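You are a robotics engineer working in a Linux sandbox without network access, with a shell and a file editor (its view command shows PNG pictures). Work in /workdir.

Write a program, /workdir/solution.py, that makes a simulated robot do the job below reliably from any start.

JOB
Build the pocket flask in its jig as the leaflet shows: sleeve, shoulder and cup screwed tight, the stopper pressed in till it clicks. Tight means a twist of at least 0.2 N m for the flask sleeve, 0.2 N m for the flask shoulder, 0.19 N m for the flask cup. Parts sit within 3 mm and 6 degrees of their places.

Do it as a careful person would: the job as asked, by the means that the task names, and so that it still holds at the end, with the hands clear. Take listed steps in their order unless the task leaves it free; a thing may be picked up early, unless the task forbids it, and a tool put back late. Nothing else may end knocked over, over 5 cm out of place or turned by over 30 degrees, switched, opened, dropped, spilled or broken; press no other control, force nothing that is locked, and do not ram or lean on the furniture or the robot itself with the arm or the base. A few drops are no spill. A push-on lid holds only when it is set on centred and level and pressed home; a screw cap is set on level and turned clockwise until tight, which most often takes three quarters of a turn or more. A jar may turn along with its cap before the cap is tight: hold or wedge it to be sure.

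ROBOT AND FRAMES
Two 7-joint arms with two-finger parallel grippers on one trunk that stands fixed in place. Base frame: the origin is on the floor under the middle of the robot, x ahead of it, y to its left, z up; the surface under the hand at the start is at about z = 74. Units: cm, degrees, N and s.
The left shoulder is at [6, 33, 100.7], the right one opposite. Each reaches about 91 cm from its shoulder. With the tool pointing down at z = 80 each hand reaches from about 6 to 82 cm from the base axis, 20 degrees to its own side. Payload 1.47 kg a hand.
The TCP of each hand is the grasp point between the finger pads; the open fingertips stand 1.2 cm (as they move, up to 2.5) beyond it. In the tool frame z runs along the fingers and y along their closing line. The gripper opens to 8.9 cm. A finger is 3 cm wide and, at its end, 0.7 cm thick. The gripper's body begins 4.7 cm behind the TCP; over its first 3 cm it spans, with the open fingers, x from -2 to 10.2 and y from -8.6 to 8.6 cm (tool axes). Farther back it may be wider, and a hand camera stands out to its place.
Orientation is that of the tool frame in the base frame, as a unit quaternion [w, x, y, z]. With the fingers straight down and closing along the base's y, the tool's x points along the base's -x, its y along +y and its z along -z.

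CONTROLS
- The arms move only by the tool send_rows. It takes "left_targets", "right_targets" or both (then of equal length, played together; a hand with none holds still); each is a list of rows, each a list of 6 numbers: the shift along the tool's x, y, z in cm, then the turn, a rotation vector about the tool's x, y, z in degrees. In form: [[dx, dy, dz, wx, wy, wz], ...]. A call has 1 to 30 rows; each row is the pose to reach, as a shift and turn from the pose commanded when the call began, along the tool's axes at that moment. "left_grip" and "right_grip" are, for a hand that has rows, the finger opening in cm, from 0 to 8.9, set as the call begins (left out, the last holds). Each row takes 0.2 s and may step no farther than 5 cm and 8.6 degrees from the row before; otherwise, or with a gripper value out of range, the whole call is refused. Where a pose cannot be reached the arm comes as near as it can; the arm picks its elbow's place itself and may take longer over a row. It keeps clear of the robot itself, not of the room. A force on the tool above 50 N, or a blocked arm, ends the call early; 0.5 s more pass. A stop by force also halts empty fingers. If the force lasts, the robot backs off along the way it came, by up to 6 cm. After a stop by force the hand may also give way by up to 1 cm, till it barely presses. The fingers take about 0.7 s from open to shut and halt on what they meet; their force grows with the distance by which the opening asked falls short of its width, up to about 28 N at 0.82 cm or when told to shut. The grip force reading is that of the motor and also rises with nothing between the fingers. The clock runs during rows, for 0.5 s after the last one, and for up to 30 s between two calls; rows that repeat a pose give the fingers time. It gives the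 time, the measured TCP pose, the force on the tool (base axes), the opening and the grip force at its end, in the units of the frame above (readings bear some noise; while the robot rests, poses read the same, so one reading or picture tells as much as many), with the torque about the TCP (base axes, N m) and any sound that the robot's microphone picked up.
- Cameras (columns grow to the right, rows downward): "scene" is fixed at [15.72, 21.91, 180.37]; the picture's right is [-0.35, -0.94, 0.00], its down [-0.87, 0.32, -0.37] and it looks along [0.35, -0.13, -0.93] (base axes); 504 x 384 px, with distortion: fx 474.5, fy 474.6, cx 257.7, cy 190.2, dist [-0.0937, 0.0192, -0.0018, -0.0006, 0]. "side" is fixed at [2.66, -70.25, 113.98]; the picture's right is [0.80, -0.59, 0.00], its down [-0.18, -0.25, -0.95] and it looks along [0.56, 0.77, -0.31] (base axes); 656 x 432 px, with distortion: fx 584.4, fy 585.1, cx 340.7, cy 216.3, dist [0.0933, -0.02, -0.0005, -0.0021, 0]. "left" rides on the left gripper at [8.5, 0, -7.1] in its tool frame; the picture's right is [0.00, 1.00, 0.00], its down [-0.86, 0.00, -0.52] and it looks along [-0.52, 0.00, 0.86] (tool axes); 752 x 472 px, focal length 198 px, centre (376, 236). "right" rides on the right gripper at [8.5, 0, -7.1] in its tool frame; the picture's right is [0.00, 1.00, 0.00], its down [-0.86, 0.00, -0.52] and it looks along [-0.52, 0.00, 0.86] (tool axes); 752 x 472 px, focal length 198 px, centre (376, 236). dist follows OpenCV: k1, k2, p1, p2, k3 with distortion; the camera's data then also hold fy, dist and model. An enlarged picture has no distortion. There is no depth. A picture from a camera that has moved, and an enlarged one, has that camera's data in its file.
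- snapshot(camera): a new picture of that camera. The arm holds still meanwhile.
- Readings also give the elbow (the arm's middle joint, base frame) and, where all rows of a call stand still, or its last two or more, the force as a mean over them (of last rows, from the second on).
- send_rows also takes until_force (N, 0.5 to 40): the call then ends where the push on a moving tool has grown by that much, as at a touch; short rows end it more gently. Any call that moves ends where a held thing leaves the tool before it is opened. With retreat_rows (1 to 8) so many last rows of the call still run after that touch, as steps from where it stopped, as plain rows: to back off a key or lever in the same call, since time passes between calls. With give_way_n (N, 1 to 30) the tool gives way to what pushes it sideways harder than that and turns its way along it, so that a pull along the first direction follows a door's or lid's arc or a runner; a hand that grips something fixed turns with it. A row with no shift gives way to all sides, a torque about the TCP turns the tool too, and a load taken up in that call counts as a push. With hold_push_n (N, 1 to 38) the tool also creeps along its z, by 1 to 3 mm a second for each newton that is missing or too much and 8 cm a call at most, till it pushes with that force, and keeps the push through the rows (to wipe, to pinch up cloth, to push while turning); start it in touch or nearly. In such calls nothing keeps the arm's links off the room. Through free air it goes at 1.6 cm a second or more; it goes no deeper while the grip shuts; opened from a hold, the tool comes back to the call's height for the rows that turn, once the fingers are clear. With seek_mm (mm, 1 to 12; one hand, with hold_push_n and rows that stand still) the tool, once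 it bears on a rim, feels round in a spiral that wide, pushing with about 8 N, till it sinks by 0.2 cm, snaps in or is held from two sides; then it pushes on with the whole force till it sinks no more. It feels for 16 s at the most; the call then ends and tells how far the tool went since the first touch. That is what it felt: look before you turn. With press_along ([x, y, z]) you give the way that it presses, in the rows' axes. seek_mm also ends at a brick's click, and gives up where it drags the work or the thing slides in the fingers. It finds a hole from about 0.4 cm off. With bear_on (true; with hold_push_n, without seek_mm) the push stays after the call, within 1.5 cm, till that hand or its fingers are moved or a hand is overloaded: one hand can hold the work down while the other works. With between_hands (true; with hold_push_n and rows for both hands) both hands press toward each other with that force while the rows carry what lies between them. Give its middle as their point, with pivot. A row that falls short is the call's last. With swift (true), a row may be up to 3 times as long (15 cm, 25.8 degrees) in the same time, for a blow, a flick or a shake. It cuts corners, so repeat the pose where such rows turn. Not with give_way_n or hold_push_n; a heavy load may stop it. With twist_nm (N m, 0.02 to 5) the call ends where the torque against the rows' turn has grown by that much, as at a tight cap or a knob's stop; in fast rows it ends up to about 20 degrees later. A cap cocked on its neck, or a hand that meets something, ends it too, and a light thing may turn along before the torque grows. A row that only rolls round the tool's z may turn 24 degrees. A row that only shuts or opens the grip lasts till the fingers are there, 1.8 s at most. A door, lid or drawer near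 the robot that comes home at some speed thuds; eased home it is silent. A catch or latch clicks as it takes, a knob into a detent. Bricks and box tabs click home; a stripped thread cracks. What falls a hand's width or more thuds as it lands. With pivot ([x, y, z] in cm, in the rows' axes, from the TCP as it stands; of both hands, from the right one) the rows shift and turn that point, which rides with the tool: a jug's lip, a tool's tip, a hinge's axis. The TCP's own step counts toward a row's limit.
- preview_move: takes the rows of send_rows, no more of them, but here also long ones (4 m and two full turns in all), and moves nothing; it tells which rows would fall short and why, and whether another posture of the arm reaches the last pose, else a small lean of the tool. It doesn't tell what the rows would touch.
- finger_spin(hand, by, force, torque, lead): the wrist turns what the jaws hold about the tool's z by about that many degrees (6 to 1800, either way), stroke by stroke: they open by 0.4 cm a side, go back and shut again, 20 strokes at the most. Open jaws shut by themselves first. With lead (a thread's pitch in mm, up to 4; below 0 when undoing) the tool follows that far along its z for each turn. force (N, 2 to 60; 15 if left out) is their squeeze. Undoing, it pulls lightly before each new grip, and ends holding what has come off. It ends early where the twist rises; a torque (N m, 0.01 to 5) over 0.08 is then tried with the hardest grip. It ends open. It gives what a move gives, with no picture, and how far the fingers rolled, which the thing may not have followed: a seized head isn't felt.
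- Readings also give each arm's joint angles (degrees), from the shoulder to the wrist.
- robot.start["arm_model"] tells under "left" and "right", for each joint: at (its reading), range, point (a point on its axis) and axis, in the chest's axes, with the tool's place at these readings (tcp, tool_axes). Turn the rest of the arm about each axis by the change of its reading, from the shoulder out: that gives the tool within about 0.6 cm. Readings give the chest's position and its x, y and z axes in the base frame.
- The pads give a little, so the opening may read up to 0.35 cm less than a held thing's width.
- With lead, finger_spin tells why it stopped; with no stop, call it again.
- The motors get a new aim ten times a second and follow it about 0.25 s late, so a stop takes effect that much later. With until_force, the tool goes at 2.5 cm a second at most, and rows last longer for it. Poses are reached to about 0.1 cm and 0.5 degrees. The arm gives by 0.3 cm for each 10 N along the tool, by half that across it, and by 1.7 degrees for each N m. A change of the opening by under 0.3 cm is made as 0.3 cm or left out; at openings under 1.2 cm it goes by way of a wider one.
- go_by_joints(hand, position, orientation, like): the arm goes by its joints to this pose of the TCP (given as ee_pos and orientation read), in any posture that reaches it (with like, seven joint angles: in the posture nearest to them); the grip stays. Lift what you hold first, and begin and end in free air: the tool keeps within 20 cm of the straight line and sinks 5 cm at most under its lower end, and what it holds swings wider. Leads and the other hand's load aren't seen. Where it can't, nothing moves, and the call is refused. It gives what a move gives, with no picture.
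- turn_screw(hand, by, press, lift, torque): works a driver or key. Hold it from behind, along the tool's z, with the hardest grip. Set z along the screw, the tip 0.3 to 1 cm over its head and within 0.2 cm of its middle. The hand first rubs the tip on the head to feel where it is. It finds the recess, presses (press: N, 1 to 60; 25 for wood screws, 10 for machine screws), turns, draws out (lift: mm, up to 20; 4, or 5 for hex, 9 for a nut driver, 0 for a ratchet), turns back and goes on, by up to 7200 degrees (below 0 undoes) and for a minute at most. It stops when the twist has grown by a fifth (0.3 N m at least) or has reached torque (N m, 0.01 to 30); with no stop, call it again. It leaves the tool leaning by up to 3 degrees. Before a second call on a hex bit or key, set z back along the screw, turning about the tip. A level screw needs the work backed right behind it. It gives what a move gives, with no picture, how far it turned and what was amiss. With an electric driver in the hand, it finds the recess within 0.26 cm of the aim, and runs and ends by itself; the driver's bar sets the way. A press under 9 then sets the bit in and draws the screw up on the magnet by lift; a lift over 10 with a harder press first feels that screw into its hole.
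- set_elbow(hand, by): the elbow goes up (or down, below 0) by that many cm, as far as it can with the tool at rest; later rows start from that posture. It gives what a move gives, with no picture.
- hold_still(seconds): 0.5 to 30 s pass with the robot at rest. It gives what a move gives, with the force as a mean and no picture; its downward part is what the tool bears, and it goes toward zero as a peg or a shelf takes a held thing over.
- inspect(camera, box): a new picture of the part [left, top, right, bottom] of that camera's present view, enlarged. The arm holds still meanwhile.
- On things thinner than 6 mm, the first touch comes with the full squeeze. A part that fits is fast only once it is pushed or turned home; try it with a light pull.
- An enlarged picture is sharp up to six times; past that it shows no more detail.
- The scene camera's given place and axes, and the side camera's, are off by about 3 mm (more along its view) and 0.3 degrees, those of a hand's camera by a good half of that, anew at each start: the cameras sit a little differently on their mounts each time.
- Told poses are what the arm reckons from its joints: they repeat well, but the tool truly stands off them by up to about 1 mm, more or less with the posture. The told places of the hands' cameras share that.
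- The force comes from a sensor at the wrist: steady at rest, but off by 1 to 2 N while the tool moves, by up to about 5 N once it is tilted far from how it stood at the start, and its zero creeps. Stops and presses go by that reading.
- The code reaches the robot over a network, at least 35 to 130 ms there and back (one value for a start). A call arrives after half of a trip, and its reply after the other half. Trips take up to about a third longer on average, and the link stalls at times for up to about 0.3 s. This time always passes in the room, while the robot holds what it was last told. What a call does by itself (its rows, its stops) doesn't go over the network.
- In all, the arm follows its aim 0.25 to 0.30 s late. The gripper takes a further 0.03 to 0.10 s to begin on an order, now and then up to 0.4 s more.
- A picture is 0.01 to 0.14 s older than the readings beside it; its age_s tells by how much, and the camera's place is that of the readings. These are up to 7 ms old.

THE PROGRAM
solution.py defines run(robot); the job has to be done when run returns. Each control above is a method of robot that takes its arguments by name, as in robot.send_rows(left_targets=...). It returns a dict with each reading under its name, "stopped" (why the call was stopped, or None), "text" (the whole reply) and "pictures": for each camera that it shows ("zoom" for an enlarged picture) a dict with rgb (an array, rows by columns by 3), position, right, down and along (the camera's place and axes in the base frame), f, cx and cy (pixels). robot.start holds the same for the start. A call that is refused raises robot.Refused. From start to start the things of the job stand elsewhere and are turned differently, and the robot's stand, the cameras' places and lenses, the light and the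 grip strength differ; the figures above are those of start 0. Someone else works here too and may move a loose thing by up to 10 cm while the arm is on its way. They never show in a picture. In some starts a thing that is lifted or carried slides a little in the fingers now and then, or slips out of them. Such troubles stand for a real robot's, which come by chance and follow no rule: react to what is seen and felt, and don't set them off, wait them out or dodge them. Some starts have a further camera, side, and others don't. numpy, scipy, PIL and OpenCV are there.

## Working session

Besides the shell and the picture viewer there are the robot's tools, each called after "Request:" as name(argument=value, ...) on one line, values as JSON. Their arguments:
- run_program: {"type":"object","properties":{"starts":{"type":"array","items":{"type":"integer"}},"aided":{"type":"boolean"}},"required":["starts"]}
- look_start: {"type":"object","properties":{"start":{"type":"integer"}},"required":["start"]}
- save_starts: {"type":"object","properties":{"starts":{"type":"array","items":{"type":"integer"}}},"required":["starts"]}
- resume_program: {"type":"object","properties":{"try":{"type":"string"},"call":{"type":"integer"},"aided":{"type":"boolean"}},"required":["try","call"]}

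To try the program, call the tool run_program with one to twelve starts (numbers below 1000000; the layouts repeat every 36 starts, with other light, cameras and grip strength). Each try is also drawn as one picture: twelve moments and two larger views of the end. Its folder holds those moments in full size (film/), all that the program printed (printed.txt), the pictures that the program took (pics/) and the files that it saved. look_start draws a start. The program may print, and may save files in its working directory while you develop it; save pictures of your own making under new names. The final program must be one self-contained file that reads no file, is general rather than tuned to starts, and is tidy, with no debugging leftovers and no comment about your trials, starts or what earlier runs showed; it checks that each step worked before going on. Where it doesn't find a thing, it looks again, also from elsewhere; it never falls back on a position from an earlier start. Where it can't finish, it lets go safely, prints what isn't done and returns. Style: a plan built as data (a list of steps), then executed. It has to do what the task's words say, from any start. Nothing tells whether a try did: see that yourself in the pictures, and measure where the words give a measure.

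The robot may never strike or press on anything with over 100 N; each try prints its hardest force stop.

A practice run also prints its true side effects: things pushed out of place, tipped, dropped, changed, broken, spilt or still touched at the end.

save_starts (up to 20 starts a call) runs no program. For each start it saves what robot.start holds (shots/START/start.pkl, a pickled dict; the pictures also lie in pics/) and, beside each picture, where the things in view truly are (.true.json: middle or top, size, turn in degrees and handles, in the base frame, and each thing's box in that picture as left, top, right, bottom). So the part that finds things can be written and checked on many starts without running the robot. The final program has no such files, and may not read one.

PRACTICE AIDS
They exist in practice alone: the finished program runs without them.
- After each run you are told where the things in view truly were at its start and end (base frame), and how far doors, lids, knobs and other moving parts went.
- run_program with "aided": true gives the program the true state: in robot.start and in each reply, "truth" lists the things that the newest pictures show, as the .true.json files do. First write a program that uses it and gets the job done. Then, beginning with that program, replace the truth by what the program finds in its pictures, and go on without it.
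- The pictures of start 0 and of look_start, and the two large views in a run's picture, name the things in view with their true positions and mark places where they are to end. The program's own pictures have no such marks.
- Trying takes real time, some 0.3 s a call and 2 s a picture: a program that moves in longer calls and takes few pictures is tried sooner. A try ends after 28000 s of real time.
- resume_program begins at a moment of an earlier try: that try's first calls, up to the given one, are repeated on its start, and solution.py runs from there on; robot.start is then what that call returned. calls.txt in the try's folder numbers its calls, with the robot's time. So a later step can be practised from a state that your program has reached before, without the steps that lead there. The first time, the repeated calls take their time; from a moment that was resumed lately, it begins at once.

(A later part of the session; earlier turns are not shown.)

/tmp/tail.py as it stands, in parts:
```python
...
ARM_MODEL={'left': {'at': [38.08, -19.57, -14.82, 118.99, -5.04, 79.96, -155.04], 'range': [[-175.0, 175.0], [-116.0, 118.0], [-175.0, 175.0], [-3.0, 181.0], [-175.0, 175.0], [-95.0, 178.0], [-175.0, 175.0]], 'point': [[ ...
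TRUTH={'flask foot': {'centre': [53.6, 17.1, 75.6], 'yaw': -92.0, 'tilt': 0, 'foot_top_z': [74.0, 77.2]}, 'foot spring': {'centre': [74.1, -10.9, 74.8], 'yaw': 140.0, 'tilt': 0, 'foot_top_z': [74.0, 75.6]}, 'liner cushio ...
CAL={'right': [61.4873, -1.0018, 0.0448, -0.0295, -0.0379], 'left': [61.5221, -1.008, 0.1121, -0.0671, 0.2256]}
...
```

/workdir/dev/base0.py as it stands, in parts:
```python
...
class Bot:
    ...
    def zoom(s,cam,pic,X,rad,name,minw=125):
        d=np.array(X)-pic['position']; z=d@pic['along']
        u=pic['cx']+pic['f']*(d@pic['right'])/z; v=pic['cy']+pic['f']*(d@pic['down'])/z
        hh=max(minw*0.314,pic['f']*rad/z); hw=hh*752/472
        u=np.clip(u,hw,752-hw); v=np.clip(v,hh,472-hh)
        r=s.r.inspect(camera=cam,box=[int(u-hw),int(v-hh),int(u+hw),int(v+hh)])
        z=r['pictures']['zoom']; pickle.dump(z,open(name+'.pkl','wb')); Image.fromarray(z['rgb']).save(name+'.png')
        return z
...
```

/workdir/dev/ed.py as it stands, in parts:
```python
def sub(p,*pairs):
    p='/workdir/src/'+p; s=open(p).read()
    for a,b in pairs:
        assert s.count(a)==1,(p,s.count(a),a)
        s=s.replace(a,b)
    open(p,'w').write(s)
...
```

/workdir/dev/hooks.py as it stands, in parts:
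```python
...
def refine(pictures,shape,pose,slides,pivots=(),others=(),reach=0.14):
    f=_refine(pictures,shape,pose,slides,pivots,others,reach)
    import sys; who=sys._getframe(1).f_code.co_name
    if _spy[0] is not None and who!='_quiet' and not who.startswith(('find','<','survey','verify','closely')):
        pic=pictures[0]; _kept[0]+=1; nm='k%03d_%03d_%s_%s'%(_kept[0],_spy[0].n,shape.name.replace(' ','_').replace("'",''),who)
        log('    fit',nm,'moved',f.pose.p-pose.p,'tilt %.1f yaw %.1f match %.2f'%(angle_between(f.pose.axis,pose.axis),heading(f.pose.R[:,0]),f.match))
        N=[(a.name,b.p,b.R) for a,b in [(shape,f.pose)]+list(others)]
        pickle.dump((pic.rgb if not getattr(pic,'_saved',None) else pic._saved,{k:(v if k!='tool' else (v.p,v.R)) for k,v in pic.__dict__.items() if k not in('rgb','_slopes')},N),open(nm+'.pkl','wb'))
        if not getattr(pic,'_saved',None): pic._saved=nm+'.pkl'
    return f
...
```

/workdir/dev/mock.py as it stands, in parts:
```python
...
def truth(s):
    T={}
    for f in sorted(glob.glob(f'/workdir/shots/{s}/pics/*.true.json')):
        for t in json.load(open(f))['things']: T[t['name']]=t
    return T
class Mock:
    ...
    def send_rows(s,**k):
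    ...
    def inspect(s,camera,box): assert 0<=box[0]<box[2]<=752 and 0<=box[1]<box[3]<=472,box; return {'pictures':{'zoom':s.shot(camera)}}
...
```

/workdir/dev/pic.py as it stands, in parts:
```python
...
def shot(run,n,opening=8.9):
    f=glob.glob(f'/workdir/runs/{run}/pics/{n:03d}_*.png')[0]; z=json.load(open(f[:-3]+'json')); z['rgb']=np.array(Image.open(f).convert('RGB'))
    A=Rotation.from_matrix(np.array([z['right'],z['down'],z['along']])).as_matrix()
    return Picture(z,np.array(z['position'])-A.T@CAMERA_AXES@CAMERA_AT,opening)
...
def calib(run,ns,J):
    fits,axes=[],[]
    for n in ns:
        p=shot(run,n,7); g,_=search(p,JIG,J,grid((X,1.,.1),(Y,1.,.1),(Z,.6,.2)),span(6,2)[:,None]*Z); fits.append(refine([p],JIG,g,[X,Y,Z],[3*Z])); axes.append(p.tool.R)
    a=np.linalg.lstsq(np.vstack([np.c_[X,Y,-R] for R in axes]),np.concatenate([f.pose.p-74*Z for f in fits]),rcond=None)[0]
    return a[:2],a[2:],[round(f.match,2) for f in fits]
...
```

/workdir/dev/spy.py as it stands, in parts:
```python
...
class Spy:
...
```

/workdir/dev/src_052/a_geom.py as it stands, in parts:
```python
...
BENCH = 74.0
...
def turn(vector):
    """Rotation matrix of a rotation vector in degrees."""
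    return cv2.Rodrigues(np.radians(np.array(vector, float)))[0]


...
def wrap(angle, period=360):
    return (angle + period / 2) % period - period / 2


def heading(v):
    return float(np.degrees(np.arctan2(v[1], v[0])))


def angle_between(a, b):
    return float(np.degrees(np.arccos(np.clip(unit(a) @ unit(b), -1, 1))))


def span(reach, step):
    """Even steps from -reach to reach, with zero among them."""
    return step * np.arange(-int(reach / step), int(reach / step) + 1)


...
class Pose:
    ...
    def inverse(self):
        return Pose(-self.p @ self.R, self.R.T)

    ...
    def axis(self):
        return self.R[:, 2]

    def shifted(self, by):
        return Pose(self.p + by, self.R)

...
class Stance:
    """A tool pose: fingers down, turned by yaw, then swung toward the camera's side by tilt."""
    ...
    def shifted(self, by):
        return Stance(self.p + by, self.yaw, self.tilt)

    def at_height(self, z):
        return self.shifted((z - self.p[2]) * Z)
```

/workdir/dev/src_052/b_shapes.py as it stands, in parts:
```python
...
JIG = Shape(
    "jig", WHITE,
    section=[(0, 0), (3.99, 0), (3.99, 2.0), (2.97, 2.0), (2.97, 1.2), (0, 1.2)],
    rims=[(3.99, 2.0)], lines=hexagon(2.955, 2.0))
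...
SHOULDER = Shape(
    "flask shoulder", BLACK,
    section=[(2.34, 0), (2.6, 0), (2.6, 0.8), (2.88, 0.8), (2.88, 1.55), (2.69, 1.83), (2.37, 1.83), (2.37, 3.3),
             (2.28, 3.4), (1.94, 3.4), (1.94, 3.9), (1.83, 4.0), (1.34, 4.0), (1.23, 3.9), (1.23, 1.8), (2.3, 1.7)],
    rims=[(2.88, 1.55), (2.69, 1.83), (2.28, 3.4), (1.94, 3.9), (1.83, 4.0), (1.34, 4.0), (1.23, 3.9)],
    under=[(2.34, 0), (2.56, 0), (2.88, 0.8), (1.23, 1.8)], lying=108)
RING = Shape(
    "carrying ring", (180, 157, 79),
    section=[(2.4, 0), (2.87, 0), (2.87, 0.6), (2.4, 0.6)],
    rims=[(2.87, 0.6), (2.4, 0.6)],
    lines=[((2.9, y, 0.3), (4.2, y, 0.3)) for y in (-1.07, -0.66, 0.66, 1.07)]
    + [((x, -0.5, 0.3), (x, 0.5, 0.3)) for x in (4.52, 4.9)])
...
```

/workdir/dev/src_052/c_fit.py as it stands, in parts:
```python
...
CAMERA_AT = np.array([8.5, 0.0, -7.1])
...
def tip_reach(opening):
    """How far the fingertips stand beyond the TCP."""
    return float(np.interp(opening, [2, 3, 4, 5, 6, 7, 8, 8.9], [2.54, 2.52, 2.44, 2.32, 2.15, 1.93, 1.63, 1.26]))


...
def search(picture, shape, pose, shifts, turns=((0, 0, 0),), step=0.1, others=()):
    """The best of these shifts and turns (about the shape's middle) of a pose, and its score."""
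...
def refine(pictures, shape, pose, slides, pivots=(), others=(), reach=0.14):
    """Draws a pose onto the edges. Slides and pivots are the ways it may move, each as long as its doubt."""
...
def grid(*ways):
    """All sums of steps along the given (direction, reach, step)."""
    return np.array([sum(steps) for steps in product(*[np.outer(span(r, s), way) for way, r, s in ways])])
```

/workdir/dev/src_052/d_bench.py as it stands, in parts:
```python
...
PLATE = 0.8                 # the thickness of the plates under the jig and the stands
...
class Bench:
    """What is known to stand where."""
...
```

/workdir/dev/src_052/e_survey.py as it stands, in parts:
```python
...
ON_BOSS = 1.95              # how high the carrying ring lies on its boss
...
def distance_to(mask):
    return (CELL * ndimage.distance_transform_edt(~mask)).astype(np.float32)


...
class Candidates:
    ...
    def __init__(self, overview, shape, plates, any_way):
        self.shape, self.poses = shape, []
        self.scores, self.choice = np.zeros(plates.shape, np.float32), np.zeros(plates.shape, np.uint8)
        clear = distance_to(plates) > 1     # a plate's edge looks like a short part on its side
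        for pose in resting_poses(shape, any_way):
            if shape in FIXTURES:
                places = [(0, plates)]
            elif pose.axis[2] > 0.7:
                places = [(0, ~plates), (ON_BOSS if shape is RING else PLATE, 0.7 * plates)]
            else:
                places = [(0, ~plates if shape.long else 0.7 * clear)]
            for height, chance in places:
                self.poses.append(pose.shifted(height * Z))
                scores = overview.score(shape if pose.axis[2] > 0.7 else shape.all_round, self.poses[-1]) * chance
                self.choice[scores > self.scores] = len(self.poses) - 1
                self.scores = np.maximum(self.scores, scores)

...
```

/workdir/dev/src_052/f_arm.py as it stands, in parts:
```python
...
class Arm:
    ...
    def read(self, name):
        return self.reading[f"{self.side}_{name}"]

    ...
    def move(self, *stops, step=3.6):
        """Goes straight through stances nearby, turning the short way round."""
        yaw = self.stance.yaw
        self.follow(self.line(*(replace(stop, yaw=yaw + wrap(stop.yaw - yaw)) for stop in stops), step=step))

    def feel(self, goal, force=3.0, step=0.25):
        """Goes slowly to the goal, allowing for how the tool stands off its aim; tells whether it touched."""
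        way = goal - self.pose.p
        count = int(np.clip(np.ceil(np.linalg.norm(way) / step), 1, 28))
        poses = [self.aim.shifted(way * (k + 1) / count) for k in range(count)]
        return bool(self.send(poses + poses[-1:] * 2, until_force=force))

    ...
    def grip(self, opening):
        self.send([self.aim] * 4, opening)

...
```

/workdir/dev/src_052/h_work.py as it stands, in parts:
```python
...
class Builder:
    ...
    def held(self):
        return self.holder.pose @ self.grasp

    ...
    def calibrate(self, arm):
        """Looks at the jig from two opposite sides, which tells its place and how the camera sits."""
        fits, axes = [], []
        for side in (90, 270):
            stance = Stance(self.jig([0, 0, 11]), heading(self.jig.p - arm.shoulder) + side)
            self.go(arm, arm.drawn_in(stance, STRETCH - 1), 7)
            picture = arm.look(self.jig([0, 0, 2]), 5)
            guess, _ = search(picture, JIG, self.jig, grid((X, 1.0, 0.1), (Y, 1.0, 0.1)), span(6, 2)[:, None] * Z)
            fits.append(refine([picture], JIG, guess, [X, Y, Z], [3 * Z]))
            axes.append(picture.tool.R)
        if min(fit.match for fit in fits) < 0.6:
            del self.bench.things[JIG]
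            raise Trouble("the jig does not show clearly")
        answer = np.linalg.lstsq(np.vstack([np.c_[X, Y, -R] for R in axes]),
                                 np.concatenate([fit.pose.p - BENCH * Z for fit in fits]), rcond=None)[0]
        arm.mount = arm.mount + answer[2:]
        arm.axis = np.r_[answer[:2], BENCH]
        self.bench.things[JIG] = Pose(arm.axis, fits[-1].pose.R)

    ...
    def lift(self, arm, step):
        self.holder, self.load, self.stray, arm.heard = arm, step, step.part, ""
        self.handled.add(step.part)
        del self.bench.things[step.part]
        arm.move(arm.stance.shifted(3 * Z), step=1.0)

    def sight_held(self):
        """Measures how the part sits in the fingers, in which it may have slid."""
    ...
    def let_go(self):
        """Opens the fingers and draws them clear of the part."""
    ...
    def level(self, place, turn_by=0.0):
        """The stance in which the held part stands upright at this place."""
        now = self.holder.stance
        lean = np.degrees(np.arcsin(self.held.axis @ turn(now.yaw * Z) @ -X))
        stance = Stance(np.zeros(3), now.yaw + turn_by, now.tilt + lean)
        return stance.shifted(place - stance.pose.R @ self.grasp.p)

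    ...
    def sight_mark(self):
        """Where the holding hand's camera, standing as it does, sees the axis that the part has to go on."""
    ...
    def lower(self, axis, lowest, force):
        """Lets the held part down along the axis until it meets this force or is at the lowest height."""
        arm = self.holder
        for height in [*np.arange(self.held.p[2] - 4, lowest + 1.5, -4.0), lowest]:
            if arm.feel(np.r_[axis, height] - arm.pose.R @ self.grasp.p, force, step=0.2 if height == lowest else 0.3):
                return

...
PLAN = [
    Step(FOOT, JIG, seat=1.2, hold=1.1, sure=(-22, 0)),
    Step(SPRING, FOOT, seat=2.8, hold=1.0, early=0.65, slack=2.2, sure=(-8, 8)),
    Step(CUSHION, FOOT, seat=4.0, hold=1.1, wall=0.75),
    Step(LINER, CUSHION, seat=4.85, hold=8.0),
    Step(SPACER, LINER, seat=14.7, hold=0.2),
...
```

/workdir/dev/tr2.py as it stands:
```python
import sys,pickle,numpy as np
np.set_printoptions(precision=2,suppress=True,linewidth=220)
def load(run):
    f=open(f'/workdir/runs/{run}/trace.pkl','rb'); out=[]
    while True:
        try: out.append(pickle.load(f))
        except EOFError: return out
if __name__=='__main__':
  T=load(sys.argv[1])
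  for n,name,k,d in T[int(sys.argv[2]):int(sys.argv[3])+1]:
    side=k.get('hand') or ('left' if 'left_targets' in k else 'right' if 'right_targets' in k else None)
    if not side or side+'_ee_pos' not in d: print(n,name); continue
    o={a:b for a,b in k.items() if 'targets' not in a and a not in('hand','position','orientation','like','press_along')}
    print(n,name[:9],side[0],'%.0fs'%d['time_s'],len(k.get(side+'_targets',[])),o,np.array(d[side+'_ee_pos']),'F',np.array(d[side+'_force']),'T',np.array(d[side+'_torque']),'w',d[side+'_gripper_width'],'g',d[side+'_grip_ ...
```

View /workdir/m.png

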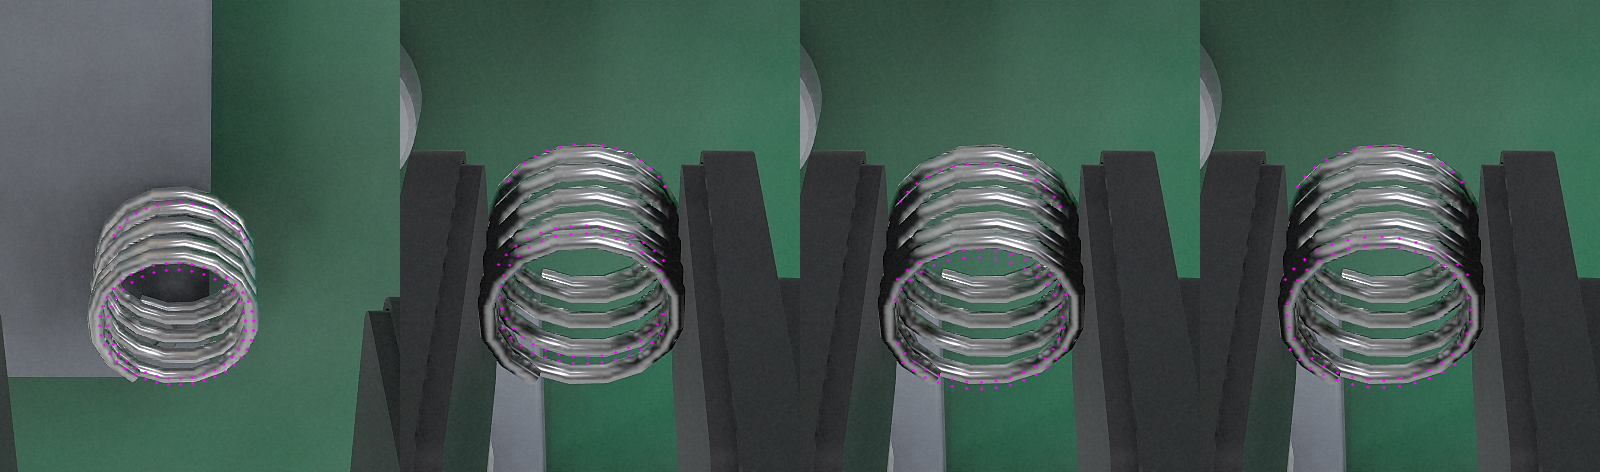

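```bash
cd /workdir/dev; python3 - <<'P'
from ed import *
sub('h_work.py',
("""search(picture, JIG, self.jig, grid((X, 1.0, 0.1), (Y, 1.0, 0.1)), span(6, 2)[:, None] * Z)""",
 """search(picture, JIG, self.jig, grid((X, 1.2, 0.1), (Y, 1.2, 0.1), (Z, 0.8, 0.2)), grid((Z, 6, 2)))"""))
sub('e_survey.py',
("""        clear = distance_to(plates) > 1     # a plate's edge looks like a short part on its side
""","""        apart = distance_to(plates)
"""),
("""                places = [(0, ~plates), (ON_BOSS if shape is RING else PLATE, 0.7 * plates)]
            else:
                places = [(0, ~plates if shape.long else 0.7 * clear)]
""","""                places = [(0, apart > 0.5), (ON_BOSS if shape is RING else PLATE, 0.7 * (apart <= 0.5))]
            else:       # a plate's edge looks like a short part on its side
                places = [(0, ~plates if shape.long else 0.7 * (apart > 1))]
"""))
P
ls ../runs/052_start337/pics | grep zoom.png | sort -n | head -7 | tr '\n' ' '
python3 - <<'P' > /tmp/pre.py
from pic import *
r='052_start337'; ns=sorted(int(f.split('/')[-1].split('_')[0]) for f in glob.glob(f'/workdir/runs/{r}/pics/*zoom.png'))
J=Pose(np.array([51.5,4,74.])); R=calib(r,ns[2:4],J); L=calib(r,ns[4:6],J)
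print('CAL=%r # %s %s'%({'right':np.r_[R[0],R[1]].round(4).tolist(),'left':np.r_[L[0],L[1]].round(4).tolist()},R[2],L[2]))
print('ARM_MODEL=%r'%load('047_start9')[0][3]['arm_model'])
print('''
def resumed(robot,built):
    r=_spy[0]=Spy(robot); r.start=dict(robot.start); r.start['arm_model']=ARM_MODEL; r.start.setdefault('pictures',{})
    r.start.update({k:v for k,v in r.hold_still(seconds=.5).items() if k!='pictures'})
    r.start.update({k:v for k,v in r.send_rows(left_targets=[[0]*6],right_targets=[[0]*6]).items() if k!='pictures'})
    r.start.setdefault('chest position',[0,0,100.7])
    s=Builder(r); J=np.r_[CAL['left'][:2],74]; s.bench=Bench({JIG:Pose(J)},J[1]+54,J[1]-49,J[0]+21,J[0]-24); s.trusted=True; s.surveys=1
    s.arms[0].outermost=s.bench.wall-13.5
    for a in s.arms: a.axis=np.r_[CAL[a.side][:2],74]; a.mount=CAMERA_AT+CAL[a.side][2:]
    for st in PLAN[:built]: s.bench.things[st.part]=Pose(J+st.seat*Z); s.built.append(st.part)
    return s
def tru(s,arm,tag):
    s.robot.inspect(camera=arm.side,box=[226,100,526,290]); t=s.robot.truth['carrying ring']; u=s.robot.truth['flask shoulder']
    s.note('T',tag,'z',t['foot_top_z'],'tilt',t['tilt'],'yaw',t['yaw'],'shoulder',u['centre'],u['tilt']); return t
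''')
P
head -1 /tmp/pre.py
cat > e18.py <<'P'
def tamp(s,arm,tag,turn_by=0):
    st=PLAN[8]; top=arm.axis+(st.seat+RING.height+tip_reach(4.9))*Z
    arm.move(replace(arm.stance,yaw=arm.stance.yaw+turn_by).shifted(top+3*Z-arm.pose.p),step=1); arm.grip(4.9)
    hit=arm.feel(top-.3*Z,force=10,step=.2); s.note('tamp',hit,arm.pose.p-top,arm.force)
    arm.move(arm.stance.shifted(3*Z),step=1); arm.grip(7); t=tru(s,arm,tag)
    if turn_by: arm.move(replace(arm.stance,yaw=arm.stance.yaw-turn_by))
    return t
def run(robot):
    s=resumed(robot,8); arm=s.arms[1]; st=PLAN[8]; rest=BENCH+st.seat
    s.holder,s.load=arm,st; s.grasp=arm.pose.inverse@Pose(arm.pose([0,0,tip_reach(st.width)+st.hold]),turn(-90*Z))
    over=arm.stance
    offs=[(np.zeros(2),True)]+[(d*np.array([np.cos(a),np.sin(a)]),f) for d,f in((.15,False),(.25,False),(.18,True)) for a in np.radians([90,270,0,180,45,225])]
    for off,firm in offs:
        s.sight_held(); axis=s.sight_mark(); s.note('TRIAL',off,firm,'mark',axis-arm.axis[:2],'grasp',s.grasp.p,'tilt %.1f'%angle_between(s.grasp.axis,-Z)); axis=axis+off
        stance=s.level(np.r_[axis,s.bench.top+.6],wrap(-90-heading(s.held.R[:,0])))
        arm.move(stance.at_height(max(stance.p[2]+1.1,arm.aim.p[2])),stance,step=1.5)
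        s.lower(axis,rest-.4,force=3); s.note('put',s.held.p-arm.axis,arm.force,arm.read('torque'))
        caught=s.held.p[2]>rest+.2
        if caught: tru(s,arm,'caught')
        if caught and firm: s.lower(axis,rest-.4,force=9); s.note('firm',s.held.p-arm.axis,arm.force); tru(s,arm,'firm')
        s.let_go(); arm.move(Stance(arm.axis+(st.seat+6)*Z,over.yaw)); t=tru(s,arm,'let go')
        if t['foot_top_z'][1]>92.55: t=tamp(s,arm,'tamped')
        if t['foot_top_z'][1]>92.55: t=tamp(s,arm,'tamped across',70)
        if t['foot_top_z'][1]>92.55 or t['foot_top_z'][1]<92: s.note('STUCK'); return
        pose=Pose(np.r_[axis-off,rest],turn(t['yaw']*Z)); g=st.stance(pose,t['yaw']+180,0)
        arm.grip(st.gap); arm.move(g.shifted(3*Z)); arm.feel(g.p,force=4,step=.45); s.grasp=arm.pose.inverse@pose; arm.grip(st.width-st.squeeze)
        s.bench.things[RING]=pose; s.lift(arm,st); arm.move(arm.stance.at_height(over.p[2]),over,step=1.5)
P
cat e8.py /tmp/pre.py e18.py > /tmp/tail.py; ./build.sh /tmp/tail.py
```

```text
046_zoom.png 054_zoom.png 060_zoom.png 064_zoom.png 071_zoom.png 075_zoom.png 078_zoom.png CAL={'right': [51.4931, 3.9612, 0.0168, 0.0281, 0.2608], 'left': [51.3272, 4.012, -0.0954, 0.0257, 0.1048]} # [0.98, 0.97] [1.0, 0.96]
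```

Request:
resume_program(try="052_start337", call=256, aided=true)

```text
start 337: the program ran to its end; ended at 1039 s after 222 calls; force stops 0; side effects: none; picture: runs/053_start337/film.png
truly, at the start (base frame, cm): flask foot middle [34.5, 23.9, 75.6], turned 100.0 degrees; foot spring middle [47.5, -18.7, 74.8], turned 83.0 degrees; liner cushion middle [59.6, 13.2, 75.1], turned 78.0 degrees; slim glass liner middle [64.8, -7.4, 80.2], turned -37.0 degrees; spacer ring middle [36.7, 13.5, 74.6], turned 67.0 degrees; neck seal middle [33.9, -11.9, 74.4], turned -166.0 degrees; carrying ring middle [57.5, -20.6, 76.3], turned -90.0 degrees; inner beaker middle [41.8, -32.8, 75.3], turned -107.0 degrees; flask sleeve middle [50.7, 30.4, 76.9], turned 19.0 degrees; flask shoulder middle [51.4, -5.9, 76.0], turned -54.0 degrees; flask stopper middle [41.3, -6.8, 75.3], turned 94.0 degrees; flask cup middle [64.2, 2.3, 76.0], turned 134.0 degrees; temperature probe middle [40.7, -46.4, 74.7], turned 0.0 degrees; test flask middle [59.5, -50.0, 83.9], turned -90.0 degrees; temperature probe middle [48.7, -46.4, 74.7], turned 0.0 degrees; temperature probe middle [44.7, -47.6, 74.7], turned 0.0 degrees
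truly, at the end (base frame, cm): flask foot middle [51.5, 4.0, 76.8], turned 90.0 degrees; foot spring middle [51.5, 4.0, 77.6], turned 81.0 degrees; liner cushion middle [51.5, 4.0, 79.1], turned 79.0 degrees; slim glass liner middle [51.5, 4.1, 85.1], turned -36.0 degrees; spacer ring middle [51.5, 4.1, 89.3], turned 77.0 degrees; neck seal middle [51.4, 4.1, 91.2], turned -164.0 degrees; carrying ring middle [51.5, 2.8, 92.8], turned -90.0 degrees; inner beaker middle [41.8, -32.8, 75.3], turned -107.0 degrees; flask sleeve middle [51.5, 4.0, 84.1], turned 80.0 degrees; flask shoulder middle [51.5, 4.0, 92.0], turned 127.0 degrees; flask stopper middle [41.3, -6.8, 75.3], turned 94.0 degrees; flask cup middle [64.2, 2.3, 76.0], turned 134.0 degrees; leaflet middle [81.8, 1.9, 87.3], turned -95.0 degrees
```

```bash
cd /workdir; grep -vE "^    fit" runs/053_start337/log.txt | sed -E 's/^ \[[0-9]+ [0-9]+s\] //' | tr -s ' ' | cut -c1-130
```

```text
TRIAL [0. 0.] True mark [ 0.015 -0.056] grasp [ 0.098 -0.008 2.321] tilt 0.0
put [ 0.035 -0.059 19.189] [ 0.1 -0.3 0.1] [0.04, 0.02, 0.01]
T caught z [92.9, 94.2] tilt 5 yaw -89.0 shoulder [51.5, 4.0, 92.0] 0
firm [ 0.071 -0.002 18.789] [-0.2 -0.4 0.9]
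T firm z [92.2, 94.6] tilt 13 yaw -89.0 shoulder [51.5, 4.0, 92.0] 0
T let go z [92.2, 94.6] tilt 13 yaw -89.0 shoulder [51.5, 4.0, 92.0] 0
tamp True [0.067 0.049 1.118] [-0.1 -0.6 1.8]
T tamped z [92.2, 94.5] tilt 13 yaw -89.0 shoulder [51.5, 4.0, 92.0] 0
tamp False [ 0.027 0.019 -0.132] [-0.35 -0.56 3.05]
T tamped across z [91.8, 92.4] tilt 0 yaw -89.0 shoulder [51.5, 4.0, 92.0] 0
TRIAL [0. 0.15] False mark [ 0.044 -0.048] grasp [ 0.084 -0.004 2.419] tilt 0.2
put [ 0.067 0.108 19.131] [ 0. -0.4 0. ] [0.06, 0.0, 0.0]
T caught z [92.8, 94.4] tilt 7 yaw -90.0 shoulder [51.5, 4.0, 92.0] 0
T let go z [92.2, 94.6] tilt 14 yaw -91.0 shoulder [51.5, 4.0, 92.0] 0
tamp True [0.077 0.029 1.088] [-0.3 -0.9 1.9]
T tamped z [92.2, 94.4] tilt 12 yaw -91.0 shoulder [51.5, 4.0, 92.0] 0
tamp False [ 0.007 0.009 -0.122] [-0.09 -0.62 2.36]
T tamped across z [91.8, 92.4] tilt 0 yaw -92.0 shoulder [51.5, 4.0, 92.0] 0
TRIAL [-0. -0.15] False mark [ 0.036 -0.012] grasp [-0.101 -0.001 2.504] tilt 0.3
put [ 0.048 -0.165 18.636] [0.1 0. 1.2] [0.07, 0.02, 0.01]
T caught z [91.9, 93.9] tilt 10 yaw -90.0 shoulder [51.5, 3.9, 92.0] 0
T let go z [91.9, 93.8] tilt 10 yaw -90.0 shoulder [51.5, 4.0, 92.0] 0
tamp False [-0.003 -0.011 -0.142] [ 0.09 -0.75 2.63]
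T tamped z [91.8, 92.4] tilt 0 yaw -90.0 shoulder [51.5, 4.0, 92.0] 0
TRIAL [0.15 0. ] False mark [ 0.066 -0.016] grasp [-0.061 -0.008 2.452] tilt 0.3
put [ 0.244 0.023 19.258] [-0.1 -0.7 0.6] [0.08, 0.06, 0.01]
T caught z [93.3, 94.0] tilt 0 yaw -90.0 shoulder [51.5, 4.0, 92.0] 0
T let go z [92.0, 94.2] tilt 12 yaw -90.0 shoulder [51.5, 4.0, 92.0] 0
tamp False [-0.013 0.029 -0.132] [-0.02 -0.84 3.27]
T tamped z [91.8, 92.4] tilt 0 yaw -90.0 shoulder [51.5, 4.0, 92.0] 0
TRIAL [-0.15 0. ] False mark [ 0.054 -0.039] grasp [ 0.109 -0.011 2.434] tilt 0.3
put [-0.017 0.004 19.256] [ 0.4 -0.4 -0.1] [0.05, 0.02, 0.0]
T caught z [93.0, 94.3] tilt 5 yaw -89.0 shoulder [51.5, 4.0, 92.0] 0
T let go z [91.9, 94.7] tilt 13 yaw -91.0 shoulder [51.5, 4.0, 92.0] 0
tamp False [ 0.047 0.049 -0.132] [-0.36 -0.51 2.79]
T tamped z [91.8, 92.4] tilt 0 yaw -91.0 shoulder [51.5, 4.0, 92.0] 0
TRIAL [0.106 0.106] False mark [ 0.047 -0.038] grasp [ 0.122 -0.012 2.379] tilt 0.2
put [ 0.211 0.1 19.412] [ 0.1 -0.4 0.1] [0.07, 0.04, 0.01]
T caught z [93.3, 94.2] tilt 2 yaw -89.0 shoulder [51.5, 4.0, 92.0] 0
T let go z [91.6, 95.3] tilt 20 yaw -87.0 shoulder [51.5, 4.0, 92.0] 0
tamp True [0.067 0.019 1.058] [-0.1 -0.4 2. ]
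T tamped z [91.5, 95.5] tilt 21 yaw -88.0 shoulder [51.5, 4.0, 92.0] 0
tamp False [ 0.017 0.009 -0.152] [ 0.36 -0.31 2.24]
T tamped across z [91.8, 92.4] tilt 0 yaw -93.0 shoulder [51.5, 4.0, 92.0] 0
TRIAL [-0.106 -0.106] False mark [ 0.007 -0.047] grasp [-0.029 -0.026 2.419] tilt 0.0
put [-0.064 -0.095 19.221] [ 0.4 -0.2 0.3] [0.09, 0.02, -0.01]
T caught z [93.2, 93.9] tilt 1 yaw -89.0 shoulder [51.4, 3.9, 92.0] 0
T let go z [91.6, 94.2] tilt 12 yaw -89.0 shoulder [51.5, 4.0, 92.0] 0
tamp False [-0.003 -0.051 -0.142] [-0.19 -0.7 2.41]
T tamped z [91.8, 92.4] tilt 0 yaw -91.0 shoulder [51.5, 4.0, 92.0] 0
TRIAL [0. 0.25] False mark [-0.012 -0.057] grasp [-0.047 -0.029 2.446] tilt 0.3
put [ 0.015 0.209 19.164] [-0.2 -0.4 0.2] [0.07, -0.02, 0.0]
T caught z [92.9, 94.4] tilt 6 yaw -89.0 shoulder [51.5, 4.0, 92.0] 0
T let go z [92.0, 94.8] tilt 16 yaw -91.0 shoulder [51.5, 4.0, 92.0] 0
tamp True [0.097 0.029 1.108] [-0.4 -0.9 1.4]
T tamped z [92.1, 94.6] tilt 14 yaw -92.0 shoulder [51.5, 4.0, 92.0] 0
tamp False [-0.013 0.059 -0.142] [ 0.42 -0.5 1.8 ]
T tamped across z [91.8, 92.4] tilt 0 yaw -92.0 shoulder [51.5, 4.0, 92.0] 0
TRIAL [-0. -0.25] False mark [ 0.003 -0.029] grasp [-0.025 -0.029 2.409] tilt 0.2
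put [-0.004 -0.222 19.151] [0.2 0.1 0.9] [0.07, 0.01, 0.01]
T caught z [92.8, 94.0] tilt 4 yaw -90.0 shoulder [51.5, 3.9, 92.0] 0
T let go z [91.0, 94.6] tilt 22 yaw -89.0 shoulder [51.5, 4.0, 92.0] 0
tamp True [0.057 0.049 1.258] [-0.3 -0.3 1.8]
T tamped z [91.1, 94.4] tilt 21 yaw -90.0 shoulder [51.5, 4.0, 92.0] 0
tamp False [0.067 0.039 0.208] [-1.19 -0.98 8.12]
T tamped across z [91.1, 94.5] tilt 21 yaw -90.0 shoulder [51.5, 4.0, 92.0] 0
STUCK
```

```bash
cd /workdir/dev; python3 - <<'P'
from pic import *
import re
out=[]
for lg in sorted(glob.glob('/workdir/runs/0[34]*/log.txt')):
    t=open(lg).read(); m=re.findall(r'check \[[^\]]*\] \S+ (\S+) \S+\n[^\n]*TRUTH after carrying ring \[[^\]]*\] (\S+)',t)
    if not m: continue
    T=load(lg.split('/')[-2]); ys=[x['yaw'] for _,_,_,d in T for x in d.get('truth') or [] if x['name']=='carrying ring']
    out.append((float(m[-1][0]),float(m[-1][1]),ys[-1]))
out=np.array(out); print(out.T, out.mean(0))
M={}
for lg in glob.glob('/workdir/runs/0[3-5]*/log.txt'):
    for n,m in re.findall(r'fit k\d+_\d+_(\w+)_sight_mark .* match (\S+)',open(lg).read()): M.setdefault(n,[]).append(float(m))
for n,v in M.items(): print(n,len(v),np.sort(v)[:5],np.median(v))
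r='052_start337'
for n in (307,373):
    p=shot(r,n,5.7); pose=Pose(np.array([51.5,4,90.1])); g,_=search(p,SHOULDER,pose,grid((X,.25,.05),(Y,.25,.05)),step=.05); f=refine([p],SHOULDER,g,[.2*X,.2*Y],reach=.08); print('fallen flask: mark',f.match)
P
```

```text
[[-90.8 -89.2 -86.7 -89.9 -89.7 -88.  -88.  -88.2 -87.6 -89.3 -88.6 -88.8 -87.3 -89.1 -87.7 -89.9 -89.5 -87.5]
 [-89.  -89.  -87.  -90.  -88.  -89.  -88.  -89.  -88.  -88.  -89.  -89.  -88.  -90.  -87.  -89.  -88.  -89. ]
 [-88.  -86.  -86.  -89.  -87.  -90.  -86.  -90.  -89.  -87.  -90.  -89.  -89.  -90.  -88.  -90.  -86.  -88. ]] [-88.66 -88.56 -88.22]
jig 78 [0.39 0.39 0.41 0.42 0.46] 0.8300000000000001
flask_foot 78 [0.82 0.86 0.88 0.88 0.88] 0.94
liner_cushion 38 [0.89 0.9  0.91 0.92 0.92] 0.96
glass_liner 50 [0.51 0.51 0.55 0.56 0.56] 0.725
spacer_ring 29 [0.74 0.77 0.8  0.82 0.89] 0.95
flask_sleeve 27 [0.57 0.62 0.64 0.67 0.72] 0.82
flask_shoulder 64 [0.65 0.66 0.68 0.69 0.7 ] 0.85
carrying_ring 56 [0.59 0.63 0.64 0.66 0.66] 0.8
fallen flask: mark 0.1610337972166998
fallen flask: mark 0.11706349206349206
```

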